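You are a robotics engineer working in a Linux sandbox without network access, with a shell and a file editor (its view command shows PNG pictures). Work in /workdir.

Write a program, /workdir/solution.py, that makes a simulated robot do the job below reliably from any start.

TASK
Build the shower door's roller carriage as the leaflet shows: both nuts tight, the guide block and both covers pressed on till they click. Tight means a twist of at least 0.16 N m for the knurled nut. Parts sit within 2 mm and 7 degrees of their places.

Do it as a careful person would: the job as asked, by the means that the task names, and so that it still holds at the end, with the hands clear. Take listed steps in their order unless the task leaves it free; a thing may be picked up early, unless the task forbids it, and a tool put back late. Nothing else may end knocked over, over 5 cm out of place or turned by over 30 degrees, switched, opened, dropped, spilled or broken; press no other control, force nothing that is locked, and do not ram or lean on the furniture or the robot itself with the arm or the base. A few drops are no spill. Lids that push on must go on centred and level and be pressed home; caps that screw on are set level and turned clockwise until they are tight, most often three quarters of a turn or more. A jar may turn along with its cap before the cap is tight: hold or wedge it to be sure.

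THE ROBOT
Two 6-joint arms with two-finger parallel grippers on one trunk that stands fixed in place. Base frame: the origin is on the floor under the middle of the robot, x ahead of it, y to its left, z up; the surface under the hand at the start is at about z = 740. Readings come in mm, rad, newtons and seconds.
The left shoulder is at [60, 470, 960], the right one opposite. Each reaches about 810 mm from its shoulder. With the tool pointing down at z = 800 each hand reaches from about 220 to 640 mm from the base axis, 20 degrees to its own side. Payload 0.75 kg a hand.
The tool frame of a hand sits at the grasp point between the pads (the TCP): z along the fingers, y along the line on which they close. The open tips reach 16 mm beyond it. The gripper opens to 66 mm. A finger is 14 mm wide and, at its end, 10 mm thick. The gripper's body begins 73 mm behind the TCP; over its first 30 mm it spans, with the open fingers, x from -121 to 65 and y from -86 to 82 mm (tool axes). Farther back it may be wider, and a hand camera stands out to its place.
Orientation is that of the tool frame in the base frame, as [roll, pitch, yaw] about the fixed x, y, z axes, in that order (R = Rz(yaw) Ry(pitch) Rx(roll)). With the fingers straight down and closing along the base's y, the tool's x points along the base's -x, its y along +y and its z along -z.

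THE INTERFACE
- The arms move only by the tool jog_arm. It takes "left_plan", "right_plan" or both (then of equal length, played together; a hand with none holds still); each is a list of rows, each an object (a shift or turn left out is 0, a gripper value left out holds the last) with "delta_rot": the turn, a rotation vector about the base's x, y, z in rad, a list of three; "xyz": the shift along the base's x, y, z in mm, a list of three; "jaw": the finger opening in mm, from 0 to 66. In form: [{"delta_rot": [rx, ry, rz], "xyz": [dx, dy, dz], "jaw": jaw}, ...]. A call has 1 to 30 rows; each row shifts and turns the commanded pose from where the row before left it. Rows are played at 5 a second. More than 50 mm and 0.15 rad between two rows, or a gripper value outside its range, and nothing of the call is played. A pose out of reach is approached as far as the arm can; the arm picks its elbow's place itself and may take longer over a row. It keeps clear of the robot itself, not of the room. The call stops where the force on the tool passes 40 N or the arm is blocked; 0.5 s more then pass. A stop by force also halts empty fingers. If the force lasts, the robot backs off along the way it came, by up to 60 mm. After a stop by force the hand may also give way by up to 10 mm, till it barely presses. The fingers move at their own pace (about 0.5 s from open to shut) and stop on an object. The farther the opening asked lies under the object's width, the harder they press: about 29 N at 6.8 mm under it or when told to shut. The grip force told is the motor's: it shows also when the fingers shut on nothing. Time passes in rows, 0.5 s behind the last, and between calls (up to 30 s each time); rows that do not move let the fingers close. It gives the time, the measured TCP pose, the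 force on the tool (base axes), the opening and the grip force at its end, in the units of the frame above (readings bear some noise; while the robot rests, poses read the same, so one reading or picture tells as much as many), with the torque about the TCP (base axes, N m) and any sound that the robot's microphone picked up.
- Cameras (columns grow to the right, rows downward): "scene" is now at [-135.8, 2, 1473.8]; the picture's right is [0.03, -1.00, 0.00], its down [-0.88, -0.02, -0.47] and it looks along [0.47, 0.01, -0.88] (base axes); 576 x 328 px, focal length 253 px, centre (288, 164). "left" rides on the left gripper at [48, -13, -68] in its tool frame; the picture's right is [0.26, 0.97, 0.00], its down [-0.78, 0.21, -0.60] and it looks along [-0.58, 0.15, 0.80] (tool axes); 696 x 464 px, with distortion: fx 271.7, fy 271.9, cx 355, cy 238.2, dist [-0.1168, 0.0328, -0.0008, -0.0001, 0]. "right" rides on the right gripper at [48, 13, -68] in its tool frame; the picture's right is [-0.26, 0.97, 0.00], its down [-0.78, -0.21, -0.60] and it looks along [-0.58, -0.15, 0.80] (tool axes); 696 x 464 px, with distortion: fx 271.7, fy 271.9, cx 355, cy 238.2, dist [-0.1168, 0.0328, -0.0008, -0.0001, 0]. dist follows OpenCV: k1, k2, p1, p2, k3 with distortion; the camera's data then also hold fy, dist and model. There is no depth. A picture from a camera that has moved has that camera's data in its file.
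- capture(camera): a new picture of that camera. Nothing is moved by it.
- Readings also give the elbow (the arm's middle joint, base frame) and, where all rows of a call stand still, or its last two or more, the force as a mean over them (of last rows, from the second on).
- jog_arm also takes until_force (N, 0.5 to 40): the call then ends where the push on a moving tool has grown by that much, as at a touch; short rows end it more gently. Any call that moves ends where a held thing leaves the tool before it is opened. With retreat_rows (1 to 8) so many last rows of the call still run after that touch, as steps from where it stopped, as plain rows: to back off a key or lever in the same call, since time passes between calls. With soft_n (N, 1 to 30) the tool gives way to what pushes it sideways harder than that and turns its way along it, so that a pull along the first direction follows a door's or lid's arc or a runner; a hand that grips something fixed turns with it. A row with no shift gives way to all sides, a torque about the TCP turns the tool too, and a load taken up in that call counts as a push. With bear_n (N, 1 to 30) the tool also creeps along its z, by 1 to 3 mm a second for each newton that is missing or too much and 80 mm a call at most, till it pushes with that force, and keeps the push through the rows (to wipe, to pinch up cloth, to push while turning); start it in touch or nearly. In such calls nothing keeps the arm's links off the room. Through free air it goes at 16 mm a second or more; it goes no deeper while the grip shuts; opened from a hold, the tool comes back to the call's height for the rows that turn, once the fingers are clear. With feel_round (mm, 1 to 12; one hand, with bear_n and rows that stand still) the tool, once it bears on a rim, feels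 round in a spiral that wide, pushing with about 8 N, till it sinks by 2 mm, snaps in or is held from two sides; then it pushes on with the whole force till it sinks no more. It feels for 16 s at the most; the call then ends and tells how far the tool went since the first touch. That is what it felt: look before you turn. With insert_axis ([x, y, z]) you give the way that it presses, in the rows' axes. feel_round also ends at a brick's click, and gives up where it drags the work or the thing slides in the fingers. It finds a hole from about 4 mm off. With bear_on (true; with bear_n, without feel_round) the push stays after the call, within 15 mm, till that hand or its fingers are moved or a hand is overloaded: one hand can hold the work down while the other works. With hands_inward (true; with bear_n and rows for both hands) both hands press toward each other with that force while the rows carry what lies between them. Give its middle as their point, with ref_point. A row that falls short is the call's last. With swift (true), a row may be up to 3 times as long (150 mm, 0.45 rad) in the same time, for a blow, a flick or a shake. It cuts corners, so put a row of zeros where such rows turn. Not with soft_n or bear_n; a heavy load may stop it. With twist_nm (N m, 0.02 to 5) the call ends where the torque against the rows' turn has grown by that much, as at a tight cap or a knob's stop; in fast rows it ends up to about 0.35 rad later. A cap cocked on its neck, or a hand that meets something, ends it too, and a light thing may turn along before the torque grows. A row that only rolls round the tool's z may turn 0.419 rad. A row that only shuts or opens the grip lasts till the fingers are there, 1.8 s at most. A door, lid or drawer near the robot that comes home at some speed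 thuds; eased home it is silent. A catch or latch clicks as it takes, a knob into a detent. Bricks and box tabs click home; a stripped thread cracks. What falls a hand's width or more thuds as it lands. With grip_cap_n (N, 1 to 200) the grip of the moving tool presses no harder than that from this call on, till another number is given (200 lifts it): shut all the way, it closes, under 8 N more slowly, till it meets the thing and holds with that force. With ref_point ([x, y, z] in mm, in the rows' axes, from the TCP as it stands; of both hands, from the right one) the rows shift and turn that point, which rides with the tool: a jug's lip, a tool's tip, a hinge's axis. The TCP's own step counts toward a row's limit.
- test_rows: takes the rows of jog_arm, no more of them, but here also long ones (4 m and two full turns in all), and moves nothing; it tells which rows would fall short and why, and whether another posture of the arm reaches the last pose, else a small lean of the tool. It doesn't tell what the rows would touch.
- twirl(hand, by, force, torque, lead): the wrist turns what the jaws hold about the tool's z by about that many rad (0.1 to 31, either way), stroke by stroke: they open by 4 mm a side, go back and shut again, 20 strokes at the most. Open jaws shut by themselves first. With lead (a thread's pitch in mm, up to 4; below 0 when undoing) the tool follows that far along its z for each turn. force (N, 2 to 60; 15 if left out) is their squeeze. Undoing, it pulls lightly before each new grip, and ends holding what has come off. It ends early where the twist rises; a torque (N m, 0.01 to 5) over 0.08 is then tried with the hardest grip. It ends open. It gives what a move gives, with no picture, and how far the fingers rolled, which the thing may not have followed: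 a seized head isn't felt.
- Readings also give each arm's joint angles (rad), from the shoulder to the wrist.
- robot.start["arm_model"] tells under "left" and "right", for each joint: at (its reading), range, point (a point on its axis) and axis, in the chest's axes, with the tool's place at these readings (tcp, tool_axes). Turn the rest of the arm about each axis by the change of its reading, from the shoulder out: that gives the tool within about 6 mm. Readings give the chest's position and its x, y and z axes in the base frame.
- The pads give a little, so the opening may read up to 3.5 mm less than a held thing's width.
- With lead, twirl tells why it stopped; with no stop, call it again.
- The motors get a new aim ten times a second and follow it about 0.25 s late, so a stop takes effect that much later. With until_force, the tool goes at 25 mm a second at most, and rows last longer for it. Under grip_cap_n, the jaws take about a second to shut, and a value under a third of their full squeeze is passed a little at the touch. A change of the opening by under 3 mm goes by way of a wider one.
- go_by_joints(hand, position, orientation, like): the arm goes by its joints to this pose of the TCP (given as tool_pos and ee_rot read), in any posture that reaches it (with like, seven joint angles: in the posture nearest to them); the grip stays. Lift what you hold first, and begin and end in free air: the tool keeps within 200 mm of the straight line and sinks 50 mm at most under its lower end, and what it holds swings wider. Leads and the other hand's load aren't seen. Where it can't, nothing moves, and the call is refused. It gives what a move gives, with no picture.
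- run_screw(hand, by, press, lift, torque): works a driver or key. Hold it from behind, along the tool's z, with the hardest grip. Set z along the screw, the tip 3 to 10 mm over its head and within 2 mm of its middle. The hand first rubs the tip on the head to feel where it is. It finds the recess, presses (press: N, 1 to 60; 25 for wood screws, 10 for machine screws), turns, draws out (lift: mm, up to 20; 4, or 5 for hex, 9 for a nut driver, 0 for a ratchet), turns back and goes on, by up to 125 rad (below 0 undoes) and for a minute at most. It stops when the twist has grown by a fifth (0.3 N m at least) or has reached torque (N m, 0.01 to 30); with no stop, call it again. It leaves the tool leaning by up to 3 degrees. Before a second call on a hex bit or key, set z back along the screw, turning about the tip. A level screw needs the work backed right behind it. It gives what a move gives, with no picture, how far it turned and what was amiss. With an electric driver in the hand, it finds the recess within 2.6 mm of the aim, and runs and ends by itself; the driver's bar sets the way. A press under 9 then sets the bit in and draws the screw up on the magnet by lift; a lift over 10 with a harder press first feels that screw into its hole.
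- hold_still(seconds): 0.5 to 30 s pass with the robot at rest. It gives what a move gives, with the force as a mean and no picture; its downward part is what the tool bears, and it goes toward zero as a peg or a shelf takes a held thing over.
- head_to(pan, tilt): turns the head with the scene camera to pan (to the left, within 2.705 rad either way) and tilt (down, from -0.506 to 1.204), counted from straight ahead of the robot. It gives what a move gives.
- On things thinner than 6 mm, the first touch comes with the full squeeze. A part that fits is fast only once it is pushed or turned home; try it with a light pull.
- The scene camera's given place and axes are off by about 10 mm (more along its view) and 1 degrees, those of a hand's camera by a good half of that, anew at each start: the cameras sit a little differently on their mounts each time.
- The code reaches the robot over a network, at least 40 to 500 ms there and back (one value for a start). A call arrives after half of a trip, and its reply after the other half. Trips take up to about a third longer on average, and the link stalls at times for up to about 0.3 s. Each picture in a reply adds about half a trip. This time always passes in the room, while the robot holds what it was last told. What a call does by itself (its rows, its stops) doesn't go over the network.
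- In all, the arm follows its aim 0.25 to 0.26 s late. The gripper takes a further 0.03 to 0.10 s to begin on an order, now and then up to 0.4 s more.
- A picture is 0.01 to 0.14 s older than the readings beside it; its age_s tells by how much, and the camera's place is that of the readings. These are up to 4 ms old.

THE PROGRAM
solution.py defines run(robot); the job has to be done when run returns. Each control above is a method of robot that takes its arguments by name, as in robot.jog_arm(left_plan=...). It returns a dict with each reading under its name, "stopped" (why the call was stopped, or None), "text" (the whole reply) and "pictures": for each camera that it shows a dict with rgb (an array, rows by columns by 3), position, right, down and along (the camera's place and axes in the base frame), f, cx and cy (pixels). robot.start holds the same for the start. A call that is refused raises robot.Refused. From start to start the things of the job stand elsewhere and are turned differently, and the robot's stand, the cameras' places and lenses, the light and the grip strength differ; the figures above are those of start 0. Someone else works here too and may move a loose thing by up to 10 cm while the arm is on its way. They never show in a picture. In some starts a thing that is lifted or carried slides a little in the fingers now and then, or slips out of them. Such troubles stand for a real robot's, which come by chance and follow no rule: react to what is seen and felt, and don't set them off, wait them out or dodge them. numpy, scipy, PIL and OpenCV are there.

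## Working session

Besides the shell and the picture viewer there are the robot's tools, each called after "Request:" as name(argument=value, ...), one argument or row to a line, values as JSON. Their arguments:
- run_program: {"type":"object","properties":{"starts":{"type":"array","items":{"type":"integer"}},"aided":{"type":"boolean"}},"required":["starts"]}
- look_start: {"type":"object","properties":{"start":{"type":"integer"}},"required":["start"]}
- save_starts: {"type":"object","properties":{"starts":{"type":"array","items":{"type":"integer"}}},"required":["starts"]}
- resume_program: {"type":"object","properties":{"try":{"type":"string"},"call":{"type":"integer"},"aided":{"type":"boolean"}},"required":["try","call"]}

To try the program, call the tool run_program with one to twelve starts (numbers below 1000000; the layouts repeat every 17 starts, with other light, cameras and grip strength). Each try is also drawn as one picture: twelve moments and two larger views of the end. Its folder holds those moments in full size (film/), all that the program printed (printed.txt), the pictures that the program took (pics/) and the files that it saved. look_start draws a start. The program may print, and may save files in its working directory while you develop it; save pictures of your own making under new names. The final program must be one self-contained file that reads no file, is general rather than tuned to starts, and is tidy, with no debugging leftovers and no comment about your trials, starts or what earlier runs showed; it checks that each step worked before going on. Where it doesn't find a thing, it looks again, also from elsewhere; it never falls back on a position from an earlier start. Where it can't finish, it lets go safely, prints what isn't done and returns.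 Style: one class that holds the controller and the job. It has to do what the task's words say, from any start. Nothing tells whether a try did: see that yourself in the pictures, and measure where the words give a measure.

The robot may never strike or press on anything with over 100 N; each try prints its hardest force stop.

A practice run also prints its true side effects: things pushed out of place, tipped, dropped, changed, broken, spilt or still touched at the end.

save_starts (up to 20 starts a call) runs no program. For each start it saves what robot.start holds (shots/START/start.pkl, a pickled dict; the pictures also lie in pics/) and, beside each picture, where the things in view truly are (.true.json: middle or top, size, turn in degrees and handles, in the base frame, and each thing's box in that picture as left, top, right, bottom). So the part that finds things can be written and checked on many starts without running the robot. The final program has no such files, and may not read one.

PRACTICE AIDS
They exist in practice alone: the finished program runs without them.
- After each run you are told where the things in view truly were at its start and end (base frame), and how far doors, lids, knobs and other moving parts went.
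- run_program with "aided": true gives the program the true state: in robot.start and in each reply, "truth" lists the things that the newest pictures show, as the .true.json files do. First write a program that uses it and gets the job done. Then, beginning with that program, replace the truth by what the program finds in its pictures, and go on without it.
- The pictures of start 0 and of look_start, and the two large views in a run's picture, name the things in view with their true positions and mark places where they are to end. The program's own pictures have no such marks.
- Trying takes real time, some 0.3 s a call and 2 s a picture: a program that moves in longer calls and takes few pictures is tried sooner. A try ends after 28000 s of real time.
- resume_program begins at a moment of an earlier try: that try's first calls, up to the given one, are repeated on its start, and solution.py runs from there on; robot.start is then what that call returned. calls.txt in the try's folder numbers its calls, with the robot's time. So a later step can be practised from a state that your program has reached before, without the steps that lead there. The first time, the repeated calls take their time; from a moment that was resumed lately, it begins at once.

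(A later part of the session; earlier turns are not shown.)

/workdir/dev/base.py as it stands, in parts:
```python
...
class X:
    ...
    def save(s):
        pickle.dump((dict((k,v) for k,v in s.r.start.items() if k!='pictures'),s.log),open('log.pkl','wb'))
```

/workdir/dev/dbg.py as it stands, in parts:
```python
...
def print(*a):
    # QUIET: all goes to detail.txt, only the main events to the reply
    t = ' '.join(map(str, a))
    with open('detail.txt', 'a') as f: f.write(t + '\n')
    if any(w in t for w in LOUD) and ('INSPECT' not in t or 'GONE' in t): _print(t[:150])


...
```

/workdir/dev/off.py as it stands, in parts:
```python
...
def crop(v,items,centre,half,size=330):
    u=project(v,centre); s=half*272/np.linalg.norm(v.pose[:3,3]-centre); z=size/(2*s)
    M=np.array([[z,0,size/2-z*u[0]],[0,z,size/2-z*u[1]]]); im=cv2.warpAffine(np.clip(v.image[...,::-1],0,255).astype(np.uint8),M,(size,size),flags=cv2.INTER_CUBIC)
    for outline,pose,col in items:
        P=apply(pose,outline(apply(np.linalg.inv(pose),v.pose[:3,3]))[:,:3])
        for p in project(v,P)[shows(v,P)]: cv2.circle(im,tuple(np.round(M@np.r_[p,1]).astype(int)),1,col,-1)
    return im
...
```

Request:
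run_program(
  starts=[6801,6802,6803,6807,6809],
  aided=false,
)

```text
start 6801: the program ran to its end; ended at 978 s after 505 calls; force stops 0; side effects: none; picture: runs/044_start6801/film.png
truly, at the start (base frame, mm): carriage plate middle [346.0, 72.0, 768.0], turned -92.0 degrees; spacer ring middle [368.0, 197.0, 745.0], turned -56.0 degrees; ball bearing middle [330.0, 288.0, 747.0], turned -4.0 degrees; grooved wheel middle [423.0, 309.0, 749.0], turned 89.0 degrees; spacer ring middle [452.0, -120.0, 745.0], turned -106.0 degrees; ball bearing middle [279.0, -164.0, 747.0], turned -153.0 degrees; grooved wheel middle [449.0, -24.0, 749.0], turned 105.0 degrees; knurled nut middle [341.0, -85.0, 747.0], turned 151.0 degrees; axle cover middle [267.0, 123.0, 750.0], turned 144.0 degrees; knurled nut middle [424.0, 165.0, 747.0], turned -2.0 degrees; axle cover middle [484.0, 162.0, 750.0], turned 137.0 degrees; guide block middle [339.0, -249.0, 753.0], turned -110.0 degrees
truly, at the end (base frame, mm): carriage plate middle [339.0, 72.0, 768.0], turned -91.0 degrees; grooved wheel middle [340.0, 124.0, 768.0], turned -27.0 degrees; grooved wheel middle [340.0, 21.0, 768.0], turned 87.0 degrees; axle cover middle [339.0, 20.0, 789.0], turned 146.0 degrees; axle cover middle [341.0, 124.0, 789.0], turned -162.0 degrees; guide block middle [323.0, 72.0, 763.0], turned 0.0 degrees
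The carriage is built. The block and covers clicked; the nuts took 0.49 and 0.37 N m.

start 6802: the program ran to its end; ended at 1780 s after 729 calls; force stops 0; side effects: none; picture: runs/044_start6802/film.png
truly, at the start (base frame, mm): carriage plate middle [396.0, -48.0, 768.0], turned 8.0 degrees; spacer ring middle [237.0, 5.0, 745.0], turned -22.0 degrees; ball bearing middle [550.0, 113.0, 747.0], turned 35.0 degrees; grooved wheel middle [427.0, 218.0, 749.0], turned 180.0 degrees; spacer ring middle [398.0, -334.0, 745.0], turned 157.0 degrees; ball bearing middle [348.0, 30.0, 747.0], turned 104.0 degrees; grooved wheel middle [431.0, -204.0, 749.0], turned -96.0 degrees; knurled nut middle [547.0, -64.0, 747.0], turned -157.0 degrees; axle cover middle [452.0, -135.0, 750.0], turned -70.0 degrees; knurled nut middle [417.0, 109.0, 747.0], turned 65.0 degrees; axle cover middle [559.0, -215.0, 750.0], turned 79.0 degrees; guide block middle [245.0, -209.0, 753.0], turned 134.0 degrees; leaflet middle [722.0, -27.0, 873.0], turned -87.0 degrees
truly, at the end (base frame, mm): carriage plate middle [400.0, -60.0, 768.0], turned 3.0 degrees; grooved wheel middle [452.0, -55.0, 768.0], turned 67.0 degrees; ball bearing middle [348.0, -62.0, 767.0], turned 176.0 degrees; grooved wheel middle [348.0, -61.0, 768.0], turned 56.0 degrees; knurled nut middle [452.0, -56.0, 781.0], turned 118.0 degrees; axle cover middle [348.0, -62.0, 789.0], turned 5.0 degrees; knurled nut middle [348.0, -62.0, 781.0], turned 3.0 degrees; axle cover middle [452.0, -56.0, 789.0], turned 8.0 degrees; guide block middle [401.0, -76.0, 763.0], turned 93.0 degrees
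At 448 s: stopped in row 14 (right hand): the held thing left the tool; the commanded pose is now the measured one.
At 449 s: a wheel has to be looked for.
At 449 s: the wheel is not in the right hand.
At 1056 s: stopped in row 5 (right hand): the held thing left the tool; the commanded pose is now the measured one.
At 1059 s: the nut is not in the right hand.
At 1071 s: the nut is not in the right hand.
At 1095 s: a nut is not home yet.
At 1134 s: the nut is not in the right hand.
At 1153 s: stopped in row 5 (right hand): the held thing left the tool; the commanded pose is now the measured one.
At 1155 s: the nut is not in the right hand.
At 1166 s: the nut is not in the right hand.
At 1233 s: a nut is not home yet.
At 1373 s: a nut has to be looked for.
At 1373 s: the nut is not in the right hand.
At 1374 s: stopped in row 1 (right hand): the held thing left the tool; the commanded pose is now the measured one.
The carriage is built. The block and covers clicked; the nuts took 0.39 and 0.36 N m.

start 6803: the program ran to its end; ended at 1104 s after 554 calls; force stops 0; side effects: none; picture: runs/044_start6803/film.png
truly, at the start (base frame, mm): carriage plate middle [289.0, 36.0, 768.0], turned 87.0 degrees; spacer ring middle [326.0, -105.0, 745.0], turned 110.0 degrees; ball bearing middle [398.0, 236.0, 747.0], turned -157.0 degrees; grooved wheel middle [486.0, 34.0, 749.0], turned -107.0 degrees; spacer ring middle [246.0, -219.0, 745.0], turned -92.0 degrees; ball bearing middle [504.0, -216.0, 747.0], turned -32.0 degrees; grooved wheel middle [480.0, -304.0, 749.0], turned 86.0 degrees; knurled nut middle [383.0, -99.0, 747.0], turned 11.0 degrees; axle cover middle [388.0, 162.0, 750.0], turned 167.0 degrees; knurled nut middle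 [341.0, 249.0, 747.0], turned -79.0 degrees; axle cover middle [400.0, -177.0, 750.0], turned -103.0 degrees; guide block middle [501.0, -65.0, 753.0], turned -43.0 degrees; leaflet middle [675.0, -136.0, 873.0], turned -95.0 degrees
truly, at the end (base frame, mm): carriage plate middle [289.0, 34.0, 768.0], turned 85.0 degrees; grooved wheel middle [293.0, 86.0, 768.0], turned -105.0 degrees; grooved wheel middle [283.0, -18.0, 768.0], turned 94.0 degrees; axle cover middle [292.0, 86.0, 789.0], turned 168.0 degrees; axle cover middle [283.0, -18.0, 789.0], turned -113.0 degrees; guide block middle [304.0, 33.0, 763.0], turned 85.0 degrees
At 480 s: a wheel has to be looked for.
At 480 s: the wheel is not in the left hand.
At 481 s: stopped in row 1 (left hand): the held thing left the tool; the commanded pose is now the measured one.
The carriage is built. The block and covers clicked; the nuts took 0.42 and 0.43 N m.

start 6807: the program ran to its end; ended at 1327 s after 600 calls; force stops 0; side effects: none; picture: runs/044_start6807/film.png
truly, at the start (base frame, mm): carriage plate middle [458.0, 111.0, 768.0], turned 170.0 degrees; spacer ring middle [342.0, 200.0, 745.0], turned -174.0 degrees; ball bearing middle [439.0, 34.0, 747.0], turned 64.0 degrees; grooved wheel middle [419.0, 202.0, 749.0], turned -99.0 degrees; spacer ring middle [377.0, -237.0, 745.0], turned -41.0 degrees; ball bearing middle [380.0, -370.0, 747.0], turned 177.0 degrees; grooved wheel middle [261.0, -251.0, 749.0], turned 180.0 degrees; knurled nut middle [384.0, -320.0, 747.0], turned 113.0 degrees; axle cover middle [344.0, -84.0, 750.0], turned -178.0 degrees; knurled nut middle [535.0, -25.0, 747.0], turned -1.0 degrees; axle cover middle [271.0, 41.0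, 750.0], turned 71.0 degrees; guide block middle [412.0, -175.0, 753.0], turned -94.0 degrees
truly, at the end (base frame, mm): carriage plate middle [448.0, 127.0, 768.0], turned 169.0 degrees; grooved wheel middle [397.0, 137.0, 768.0], turned 158.0 degrees; grooved wheel middle [500.0, 117.0, 768.0], turned -120.0 degrees; axle cover middle [499.0, 116.0, 789.0], turned 171.0 degrees; axle cover middle [397.0, 136.0, 789.0], turned 30.0 degrees; guide block middle [451.0, 143.0, 763.0], turned -101.0 degrees
The carriage is built. The block and covers clicked; the nuts took 0.46 and 0.32 N m.

start 6809: the program ran to its end; ended at 1142 s after 555 calls; force stops 0; side effects: none; picture: runs/044_start6809/film.png
truly, at the start (base frame, mm): carriage plate middle [365.0, -19.0, 768.0], turned 10.0 degrees; spacer ring middle [566.0, 291.0, 745.0], turned 158.0 degrees; ball bearing middle [350.0, 184.0, 747.0], turned 145.0 degrees; grooved wheel middle [299.0, 102.0, 749.0], turned -64.0 degrees; spacer ring middle [557.0, 182.0, 745.0], turned 49.0 degrees; ball bearing middle [339.0, -263.0, 747.0], turned -93.0 degrees; grooved wheel middle [358.0, -135.0, 749.0], turned 159.0 degrees; knurled nut middle [554.0, -160.0, 747.0], turned -26.0 degrees; axle cover middle [495.0, 172.0, 750.0], turned 20.0 degrees; knurled nut middle [645.0, 195.0, 747.0], turned 102.0 degrees; axle cover middle [498.0, 8.0, 750.0], turned -164.0 degrees; guide block middle [506.0, -158.0, 753.0], turned -172.0 degrees; leaflet middle [746.0, -55.0, 873.0], turned -91.0 degrees
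truly, at the end (base frame, mm): carriage plate middle [363.0, -21.0, 768.0], turned 1.0 degrees; grooved wheel middle [311.0, -21.0, 768.0], turned 72.0 degrees; grooved wheel middle [414.0, -20.0, 768.0], turned -82.0 degrees; knurled nut middle [415.0, -19.0, 781.0], turned -102.0 degrees; axle cover middle [311.0, -21.0, 789.0], turned 6.0 degrees; axle cover middle [415.0, -19.0, 789.0], turned -55.0 degrees; guide block middle [363.0, -37.0, 763.0], turned -89.0 degrees
At 361 s: a bearing is not where it was.
The carriage is built. The block and covers clicked; the nuts took 0.33 and 0.40 N m.
```

```bash
cd /workdir && cmp solution.py dev/bak3/final_v6.py && echo same && ls runs/044_start6802 runs/044_start6802/film && cat runs/044_start6802/printed.txt && for d in runs/043_* runs/044_*; do echo "== $d"; cat $d/printed.txt; done
```

```text
same
runs/044_start6802:
calls.txt
film
film.png
pics
printed.txt
solution.py

runs/044_start6802/film:
00_0s.png
01_37s.png
02_106s.png
03_194s.png
04_278s.png
05_387s.png
06_625s.png
07_860s.png
08_1069s.png
09_1250s.png
10_1545s.png
11_1780s.png
At 448 s: stopped in row 14 (right hand): the held thing left the tool; the commanded pose is now the measured one.
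At 449 s: a wheel has to be looked for.
At 449 s: the wheel is not in the right hand.
At 1056 s: stopped in row 5 (right hand): the held thing left the tool; the commanded pose is now the measured one.
At 1059 s: the nut is not in the right hand.
At 1071 s: the nut is not in the right hand.
At 1095 s: a nut is not home yet.
At 1134 s: the nut is not in the right hand.
At 1153 s: stopped in row 5 (right hand): the held thing left the tool; the commanded pose is now the measured one.
At 1155 s: the nut is not in the right hand.
At 1166 s: the nut is not in the right hand.
At 1233 s: a nut is not home yet.
At 1373 s: a nut has to be looked for.
At 1373 s: the nut is not in the right hand.
At 1374 s: stopped in row 1 (right hand): the held thing left the tool; the commanded pose is now the measured one.
The carriage is built. The block and covers clicked; the nuts took 0.39 and 0.36 N m.
== runs/043_start6805
The carriage is built. The block and covers clicked; the nuts took 0.43 and 0.47 N m.
== runs/043_start6808
At 1084 s: a nut is not where it was.
The carriage is built. The block and covers clicked; the nuts took 0.41 and 0.41 N m.
== runs/043_start6810
At 434 s: a wheel is not where it was.
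The carriage is built. The block and covers clicked; the nuts took 0.47 and 0.37 N m.
== runs/043_start6813
The carriage is built. The block and covers clicked; the nuts took 0.27 and 0.35 N m.
== runs/043_start6816
The carriage is built. The block and covers clicked; the nuts took 0.38 and 0.41 N m.
== runs/044_start6801
The carriage is built. The block and covers clicked; the nuts took 0.49 and 0.37 N m.
== runs/044_start6802
At 448 s: stopped in row 14 (right hand): the held thing left the tool; the commanded pose is now the measured one.
At 449 s: a wheel has to be looked for.
At 449 s: the wheel is not in the right hand.
At 1056 s: stopped in row 5 (right hand): the held thing left the tool; the commanded pose is now the measured one.
At 1059 s: the nut is not in the right hand.
At 1071 s: the nut is not in the right hand.
At 1095 s: a nut is not home yet.
At 1134 s: the nut is not in the right hand.
At 1153 s: stopped in row 5 (right hand): the held thing left the tool; the commanded pose is now the measured one.
At 1155 s: the nut is not in the right hand.
At 1166 s: the nut is not in the right hand.
At 1233 s: a nut is not home yet.
At 1373 s: a nut has to be looked for.
At 1373 s: the nut is not in the right hand.
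At 1374 s: stopped in row 1 (right hand): the held thing left the tool; the commanded pose is now the measured one.
The carriage is built. The block and covers clicked; the nuts took 0.39 and 0.36 N m.
== runs/044_start6803
At 480 s: a wheel has to be looked for.
At 480 s: the wheel is not in the left hand.
At 481 s: stopped in row 1 (left hand): the held thing left the tool; the commanded pose is now the measured one.
The carriage is built. The block and covers clicked; the nuts took 0.42 and 0.43 N m.
== runs/044_start6807
The carriage is built. The block and covers clicked; the nuts took 0.46 and 0.32 N m.
== runs/044_start6809
At 361 s: a bearing is not where it was.
The carriage is built. The block and covers clicked; the nuts took 0.33 and 0.40 N m.
```

View /workdir/runs/044_start6802/film.png

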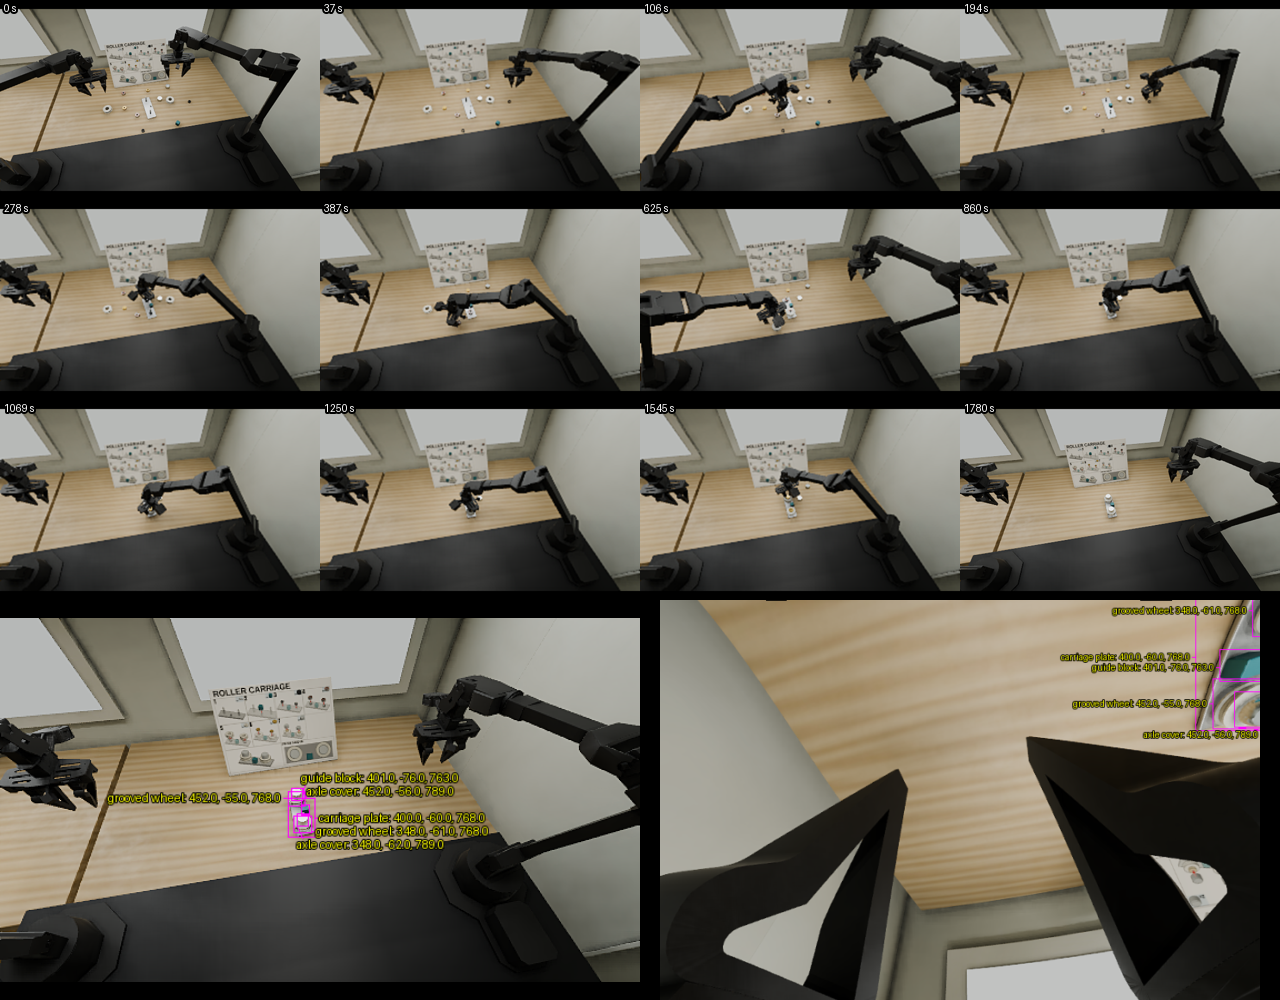

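```bash
cd /workdir && python3 - <<'E'
import glob,os
from PIL import Image, ImageDraw
ds=sorted(glob.glob('runs/043_*')+glob.glob('runs/044_*'))
tiles=[]
for d in ds:
    f=sorted(glob.glob(d+'/film/*.png'))[-1]
    im=Image.open(f).convert('RGB')
    print(d,f,im.size, sorted(os.listdir(d+'/pics'))[-4:])
    w,h=im.size
    c=im.crop((int(w*.22),int(h*.2),int(w*.72),int(h*.8))).resize((480,328),Image.LANCZOS)
    ImageDraw.Draw(c).text((4,4),d[-4:],fill=(255,0,0))
    tiles.append(c)
M=Image.new('RGB',(480*4,328*3))
for i,t in enumerate(tiles): M.paste(t,((i%4)*480,(i//4)*328))
M.save('dev/ends_v6.png')
E
for d in runs/043_* runs/044_*; do cmp $d/solution.py solution.py || echo DIFF $d; done
head -5 runs/044_start6802/calls.txt | cut -c1-250; cat dev/around.py
```

```text
runs/043_start6805 runs/043_start6805/film/11_1282s.png (640, 400) ['684_left.json', '684_left.png', '693_left.json', '693_left.png']
runs/043_start6808 runs/043_start6808/film/11_1498s.png (640, 400) ['697_left.json', '697_left.png', '704_left.json', '704_left.png']
runs/043_start6810 runs/043_start6810/film/11_1152s.png (640, 400) ['606_right.json', '606_right.png', '616_right.json', '616_right.png']
runs/043_start6813 runs/043_start6813/film/11_1118s.png (640, 400) ['641_left.json', '641_left.png', '649_left.json', '649_left.png']
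runs/043_start6816 runs/043_start6816/film/11_1003s.png (640, 400) ['550_right.json', '550_right.png', '559_right.json', '559_right.png']
runs/044_start6801 runs/044_start6801/film/11_978s.png (640, 400) ['548_left.json', '548_left.png', '555_left.json', '555_left.png']
runs/044_start6802 runs/044_start6802/film/11_1780s.png (640, 400) ['781_right.json', '781_right.png', '787_right.json', '787_right.png']
runs/044_start6803 runs/044_start6803/film/11_1104s.png (640, 400) ['596_right.json', '596_right.png', '604_right.json', '604_right.png']
runs/044_start6807 runs/044_start6807/film/11_1327s.png (640, 400) ['647_left.json', '647_left.png', '656_left.json', '656_left.png']
runs/044_start6809 runs/044_start6809/film/11_1142s.png (640, 400) ['600_right.json', '600_right.png', '608_right.json', '608_right.png']
1 1.0 s go_by_joints
2 4.3 s jog_arm
3 5.4 s go_by_joints
4 8.4 s jog_arm
5 8.9 s capture
import glob,os,sys
from PIL import Image, ImageDraw
def frames(run,t0,t1):
    caps=[float(l.split()[1]) for l in open(f'/workdir/runs/{run}/calls.txt') if l.strip().endswith('capture')]
    fs=sorted([f for f in glob.glob(f'/workdir/runs/{run}/pics/*.png') if not os.path.basename(f).startswith('000')],key=lambda f:int(os.path.basename(f).split('_')[0]))
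    fs=fs[len(fs)-len(caps):]; out=[]
    for f,c in zip(fs,caps):
        if t0<=c<=t1:
            m=Image.open(f).convert('RGB').crop((150,20,570,330)); ImageDraw.Draw(m).text((5,5),f'{run} {c}',fill=(255,0,0)); out.append(m)
    return out
out=[]
for a in sys.argv[1:]:
    r,t0,t1=a.split(':'); out+=frames(r,float(t0),float(t1))
W,H=out[0].size; n=3
o=Image.new('RGB',(W*n,H*(-(-len(out)//n))))
for i,m in enumerate(out): o.paste(m,((i%n)*W,(i//n)*H))
o.save('/workdir/dev/around.png'); print(len(out))
```

View /workdir/dev/ends_v6.png

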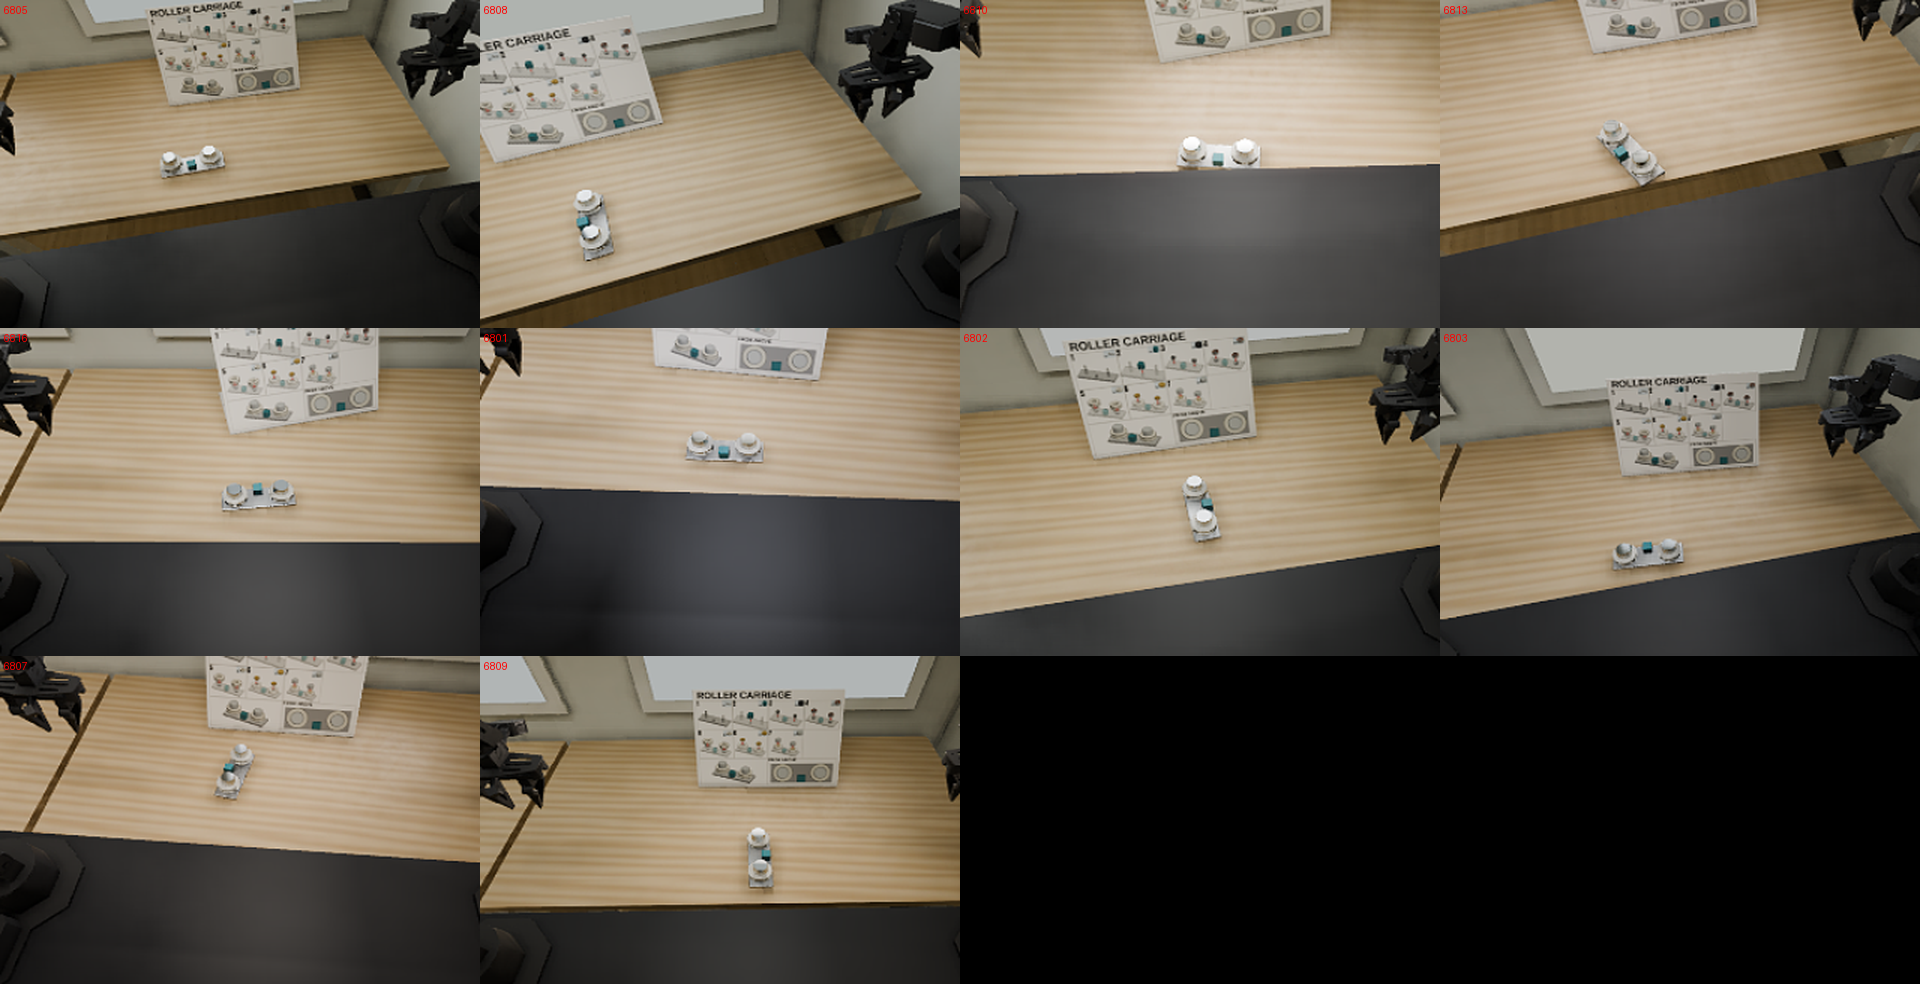

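```bash
cd /workdir/dev && python3 around.py 044_start6802:435:470 044_start6803:468:500 && cp around.png around_wheels.png && python3 around.py 044_start6802:1030:1260 && cp around.png around_nut1.png && python3 around.py 044_start6802:1355:1400 && cp around.png around_nut2.png; awk '$2>1030 && $2<1260 {print}' ../runs/044_start6802/calls.txt | awk '{printf "%s:%s ", $2, $4}'; echo; grep -n "is not in the\|is not home yet\|has to be looked for" ../solution.py
```

```text
6
21
5
1030.9:jog_arm 1033.0:jog_arm 1033.5:capture 1037.1:jog_arm 1039.2:jog_arm 1041.2:jog_arm 1043.2:jog_arm 1045.3:jog_arm 1047.4:jog_arm 1049.3:jog_arm 1051.4:jog_arm 1053.5:jog_arm 1055.6:jog_arm 1056.9:go_by_joints 1059.0:jog_arm 1060.4:jog_arm 1062.2:jog_arm 1064.8:jog_arm 1065.3:capture 1068.7:jog_arm 1070.6:jog_arm 1072.0:jog_arm 1073.8:jog_arm 1076.7:jog_arm 1077.3:capture 1085.4:jog_arm 1085.9:capture 1089.9:jog_arm 1090.4:capture 1095.3:jog_arm 1095.8:capture 1101.9:jog_arm 1102.4:capture 1105.9:jog_arm 1108.3:jog_arm 1108.9:capture 1111.0:jog_arm 1112.4:jog_arm 1114.2:jog_arm 1117.6:jog_arm 1118.1:capture 1121.7:jog_arm 1123.4:jog_arm 1125.3:jog_arm 1127.6:jog_arm 1129.6:jog_arm 1131.7:jog_arm 1134.4:jog_arm 1135.9:jog_arm 1137.8:jog_arm 1139.8:jog_arm 1140.3:capture 1144.3:jog_arm 1146.1:jog_arm 1148.5:jog_arm 1151.2:jog_arm 1153.2:jog_arm 1154.9:go_by_joints 1156.3:jog_arm 1158.1:jog_arm 1160.2:jog_arm 1160.6:capture 1164.6:jog_arm 1166.5:jog_arm 1168.0:jog_arm 1169.9:jog_arm 1172.7:jog_arm 1173.4:capture 1182.0:jog_arm 1182.6:capture 1186.6:jog_arm 1187.1:capture 1192.1:jog_arm 1192.5:capture 1200.8:jog_arm 1201.4:capture 1206.3:jog_arm 1208.6:jog_arm 1209.2:capture 1211.7:jog_arm 1213.6:jog_arm 1215.6:jog_arm 1217.6:jog_arm 1219.6:jog_arm 1221.7:jog_arm 1223.7:jog_arm 1225.1:jog_arm 1226.8:jog_arm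 1229.8:jog_arm 1233.4:jog_arm 1234.0:capture 1238.7:jog_arm 1239.2:capture 1242.6:jog_arm 1245.2:jog_arm 1245.9:capture 1248.1:jog_arm 1249.9:jog_arm 1251.2:jog_arm 1253.1:jog_arm 1255.7:jog_arm 1256.2:capture 1259.6:jog_arm 
1612:            self.notify(f"the {kind} is not in the {arm.hand} hand")
1691:        self.notify(f"a {upright_kind(kind)} has to be looked for")
1935:        self.notify(f"a {part.kind} is not home yet")
```

View /workdir/dev/around_wheels.png

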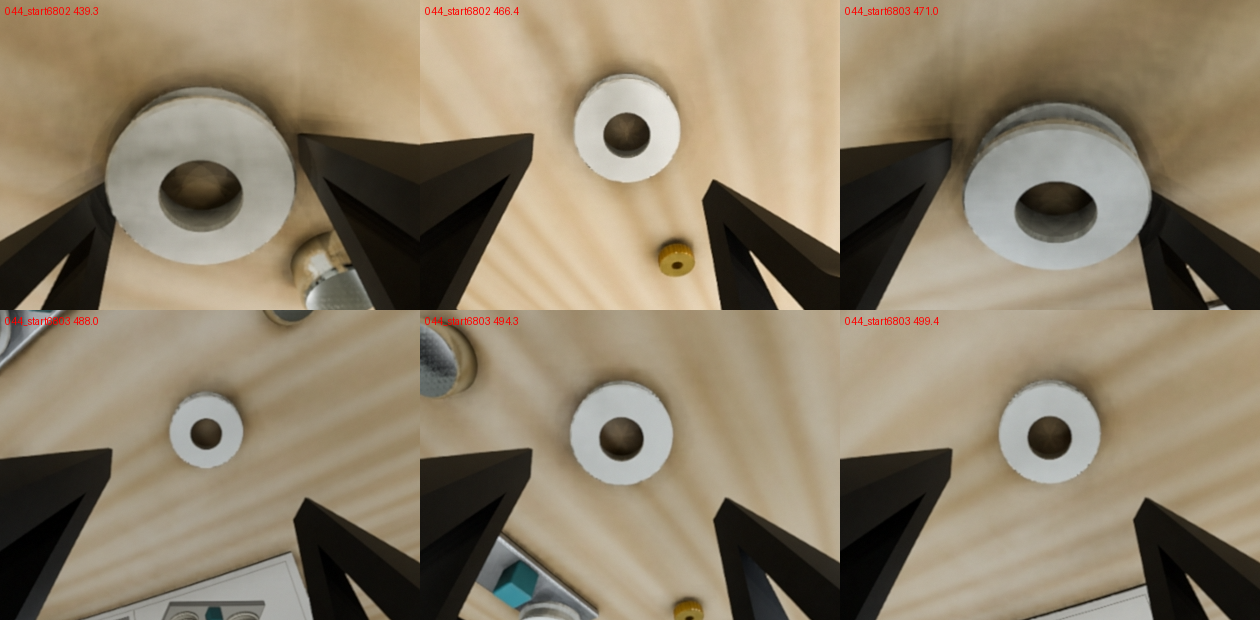

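View /workdir/dev/around_nut1.png

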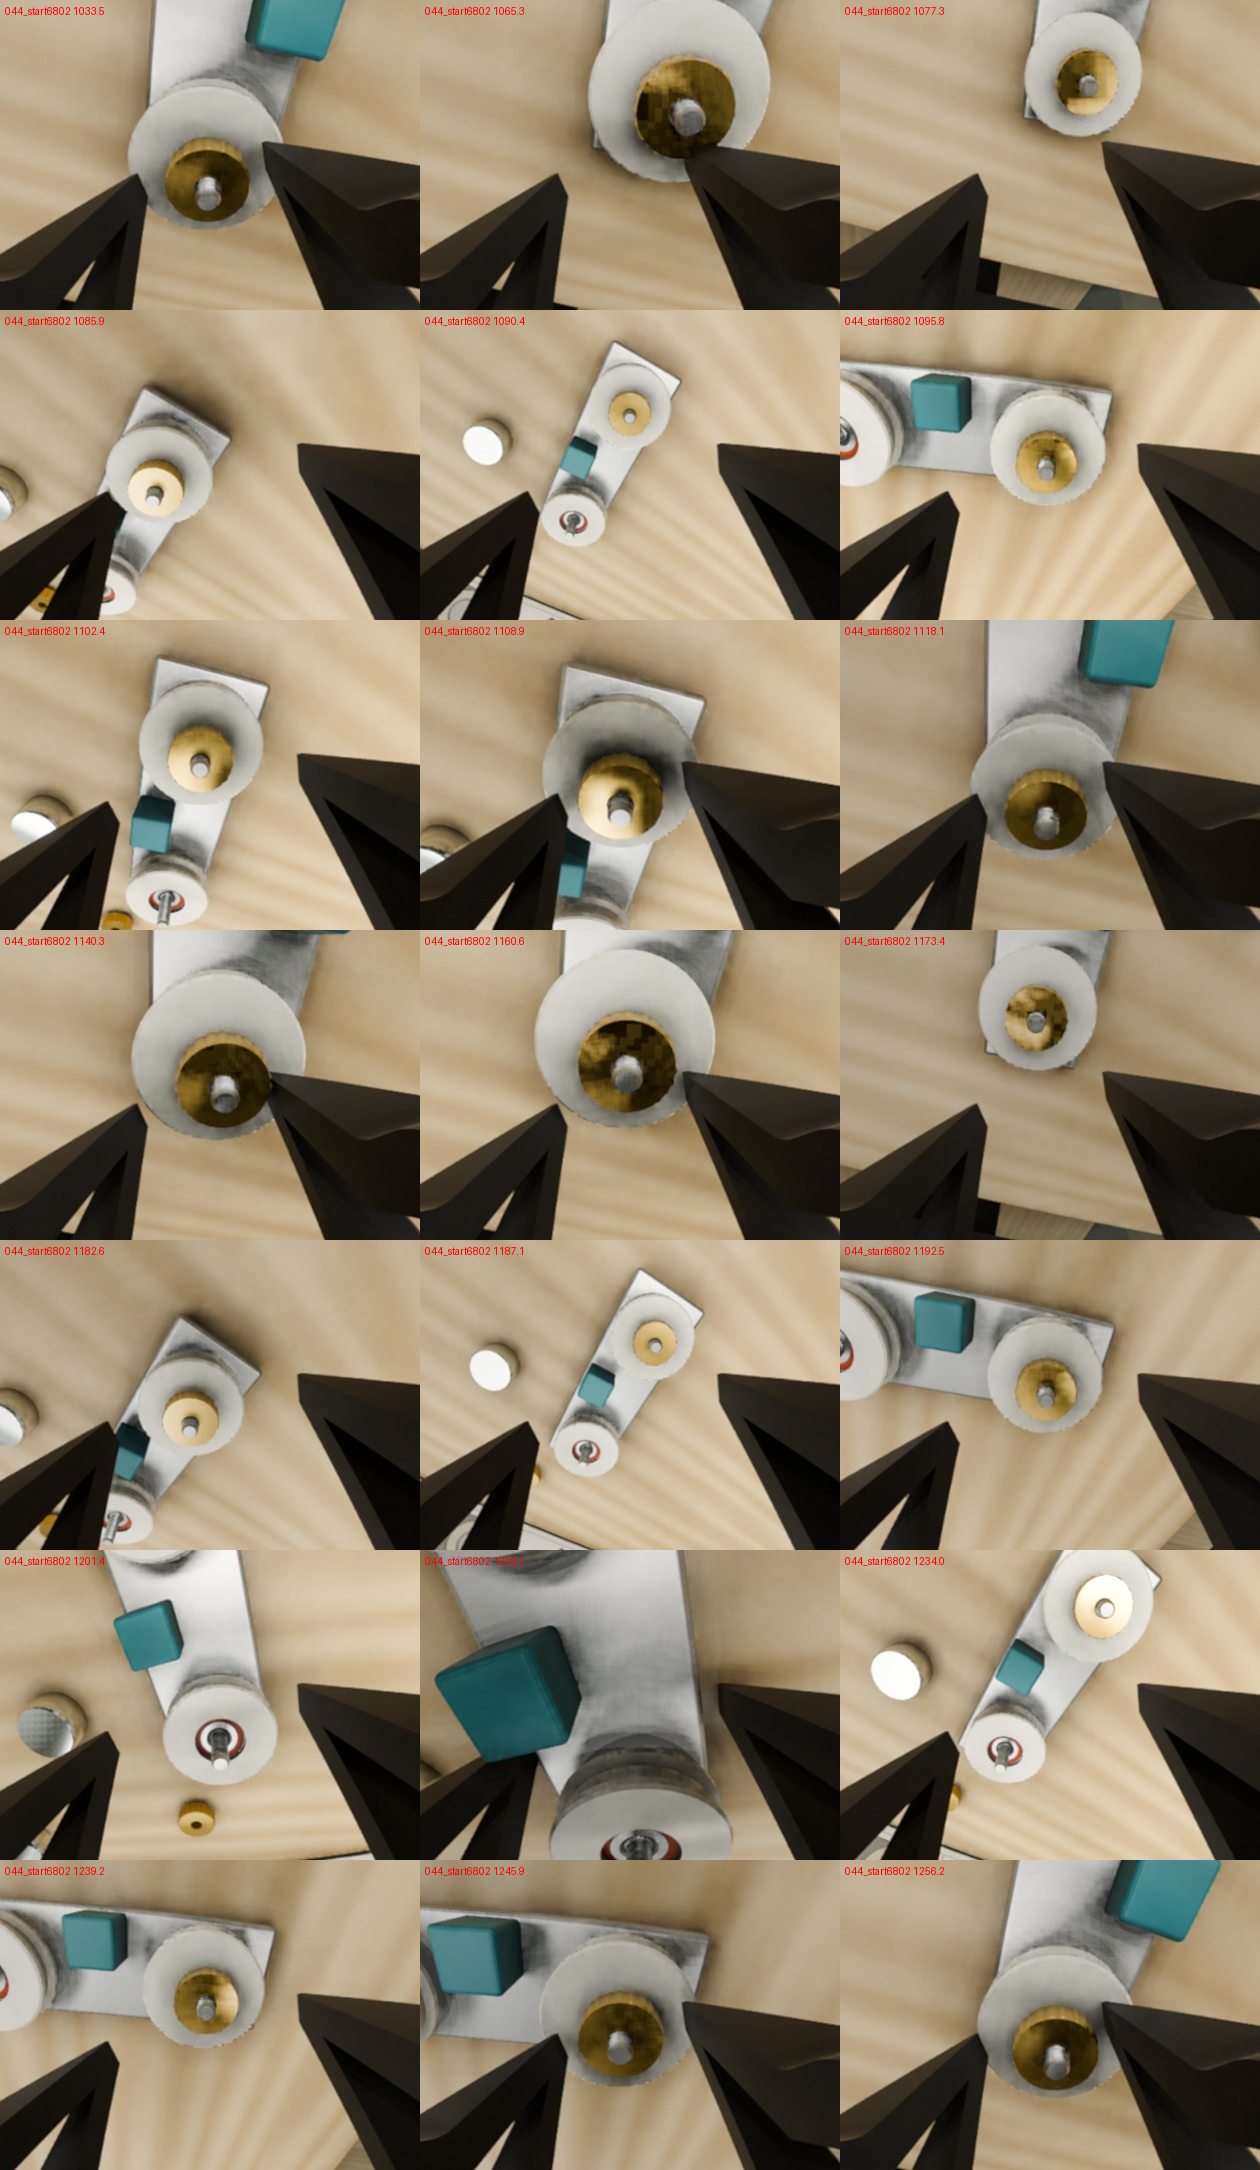

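View /workdir/dev/around_nut2.png

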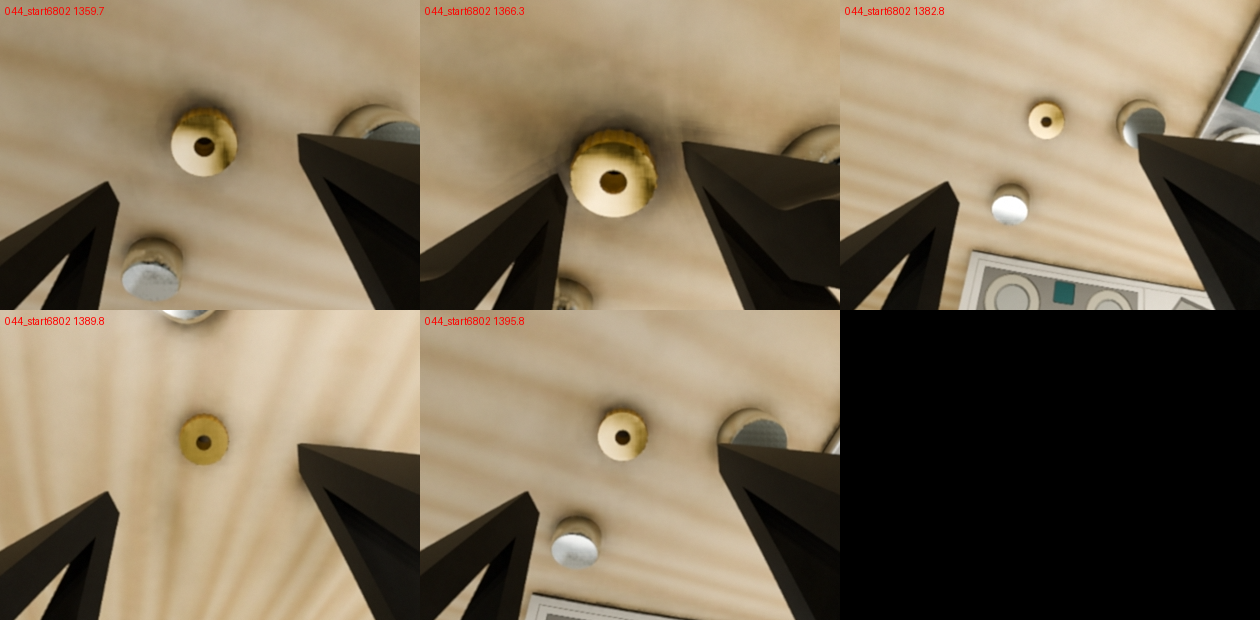

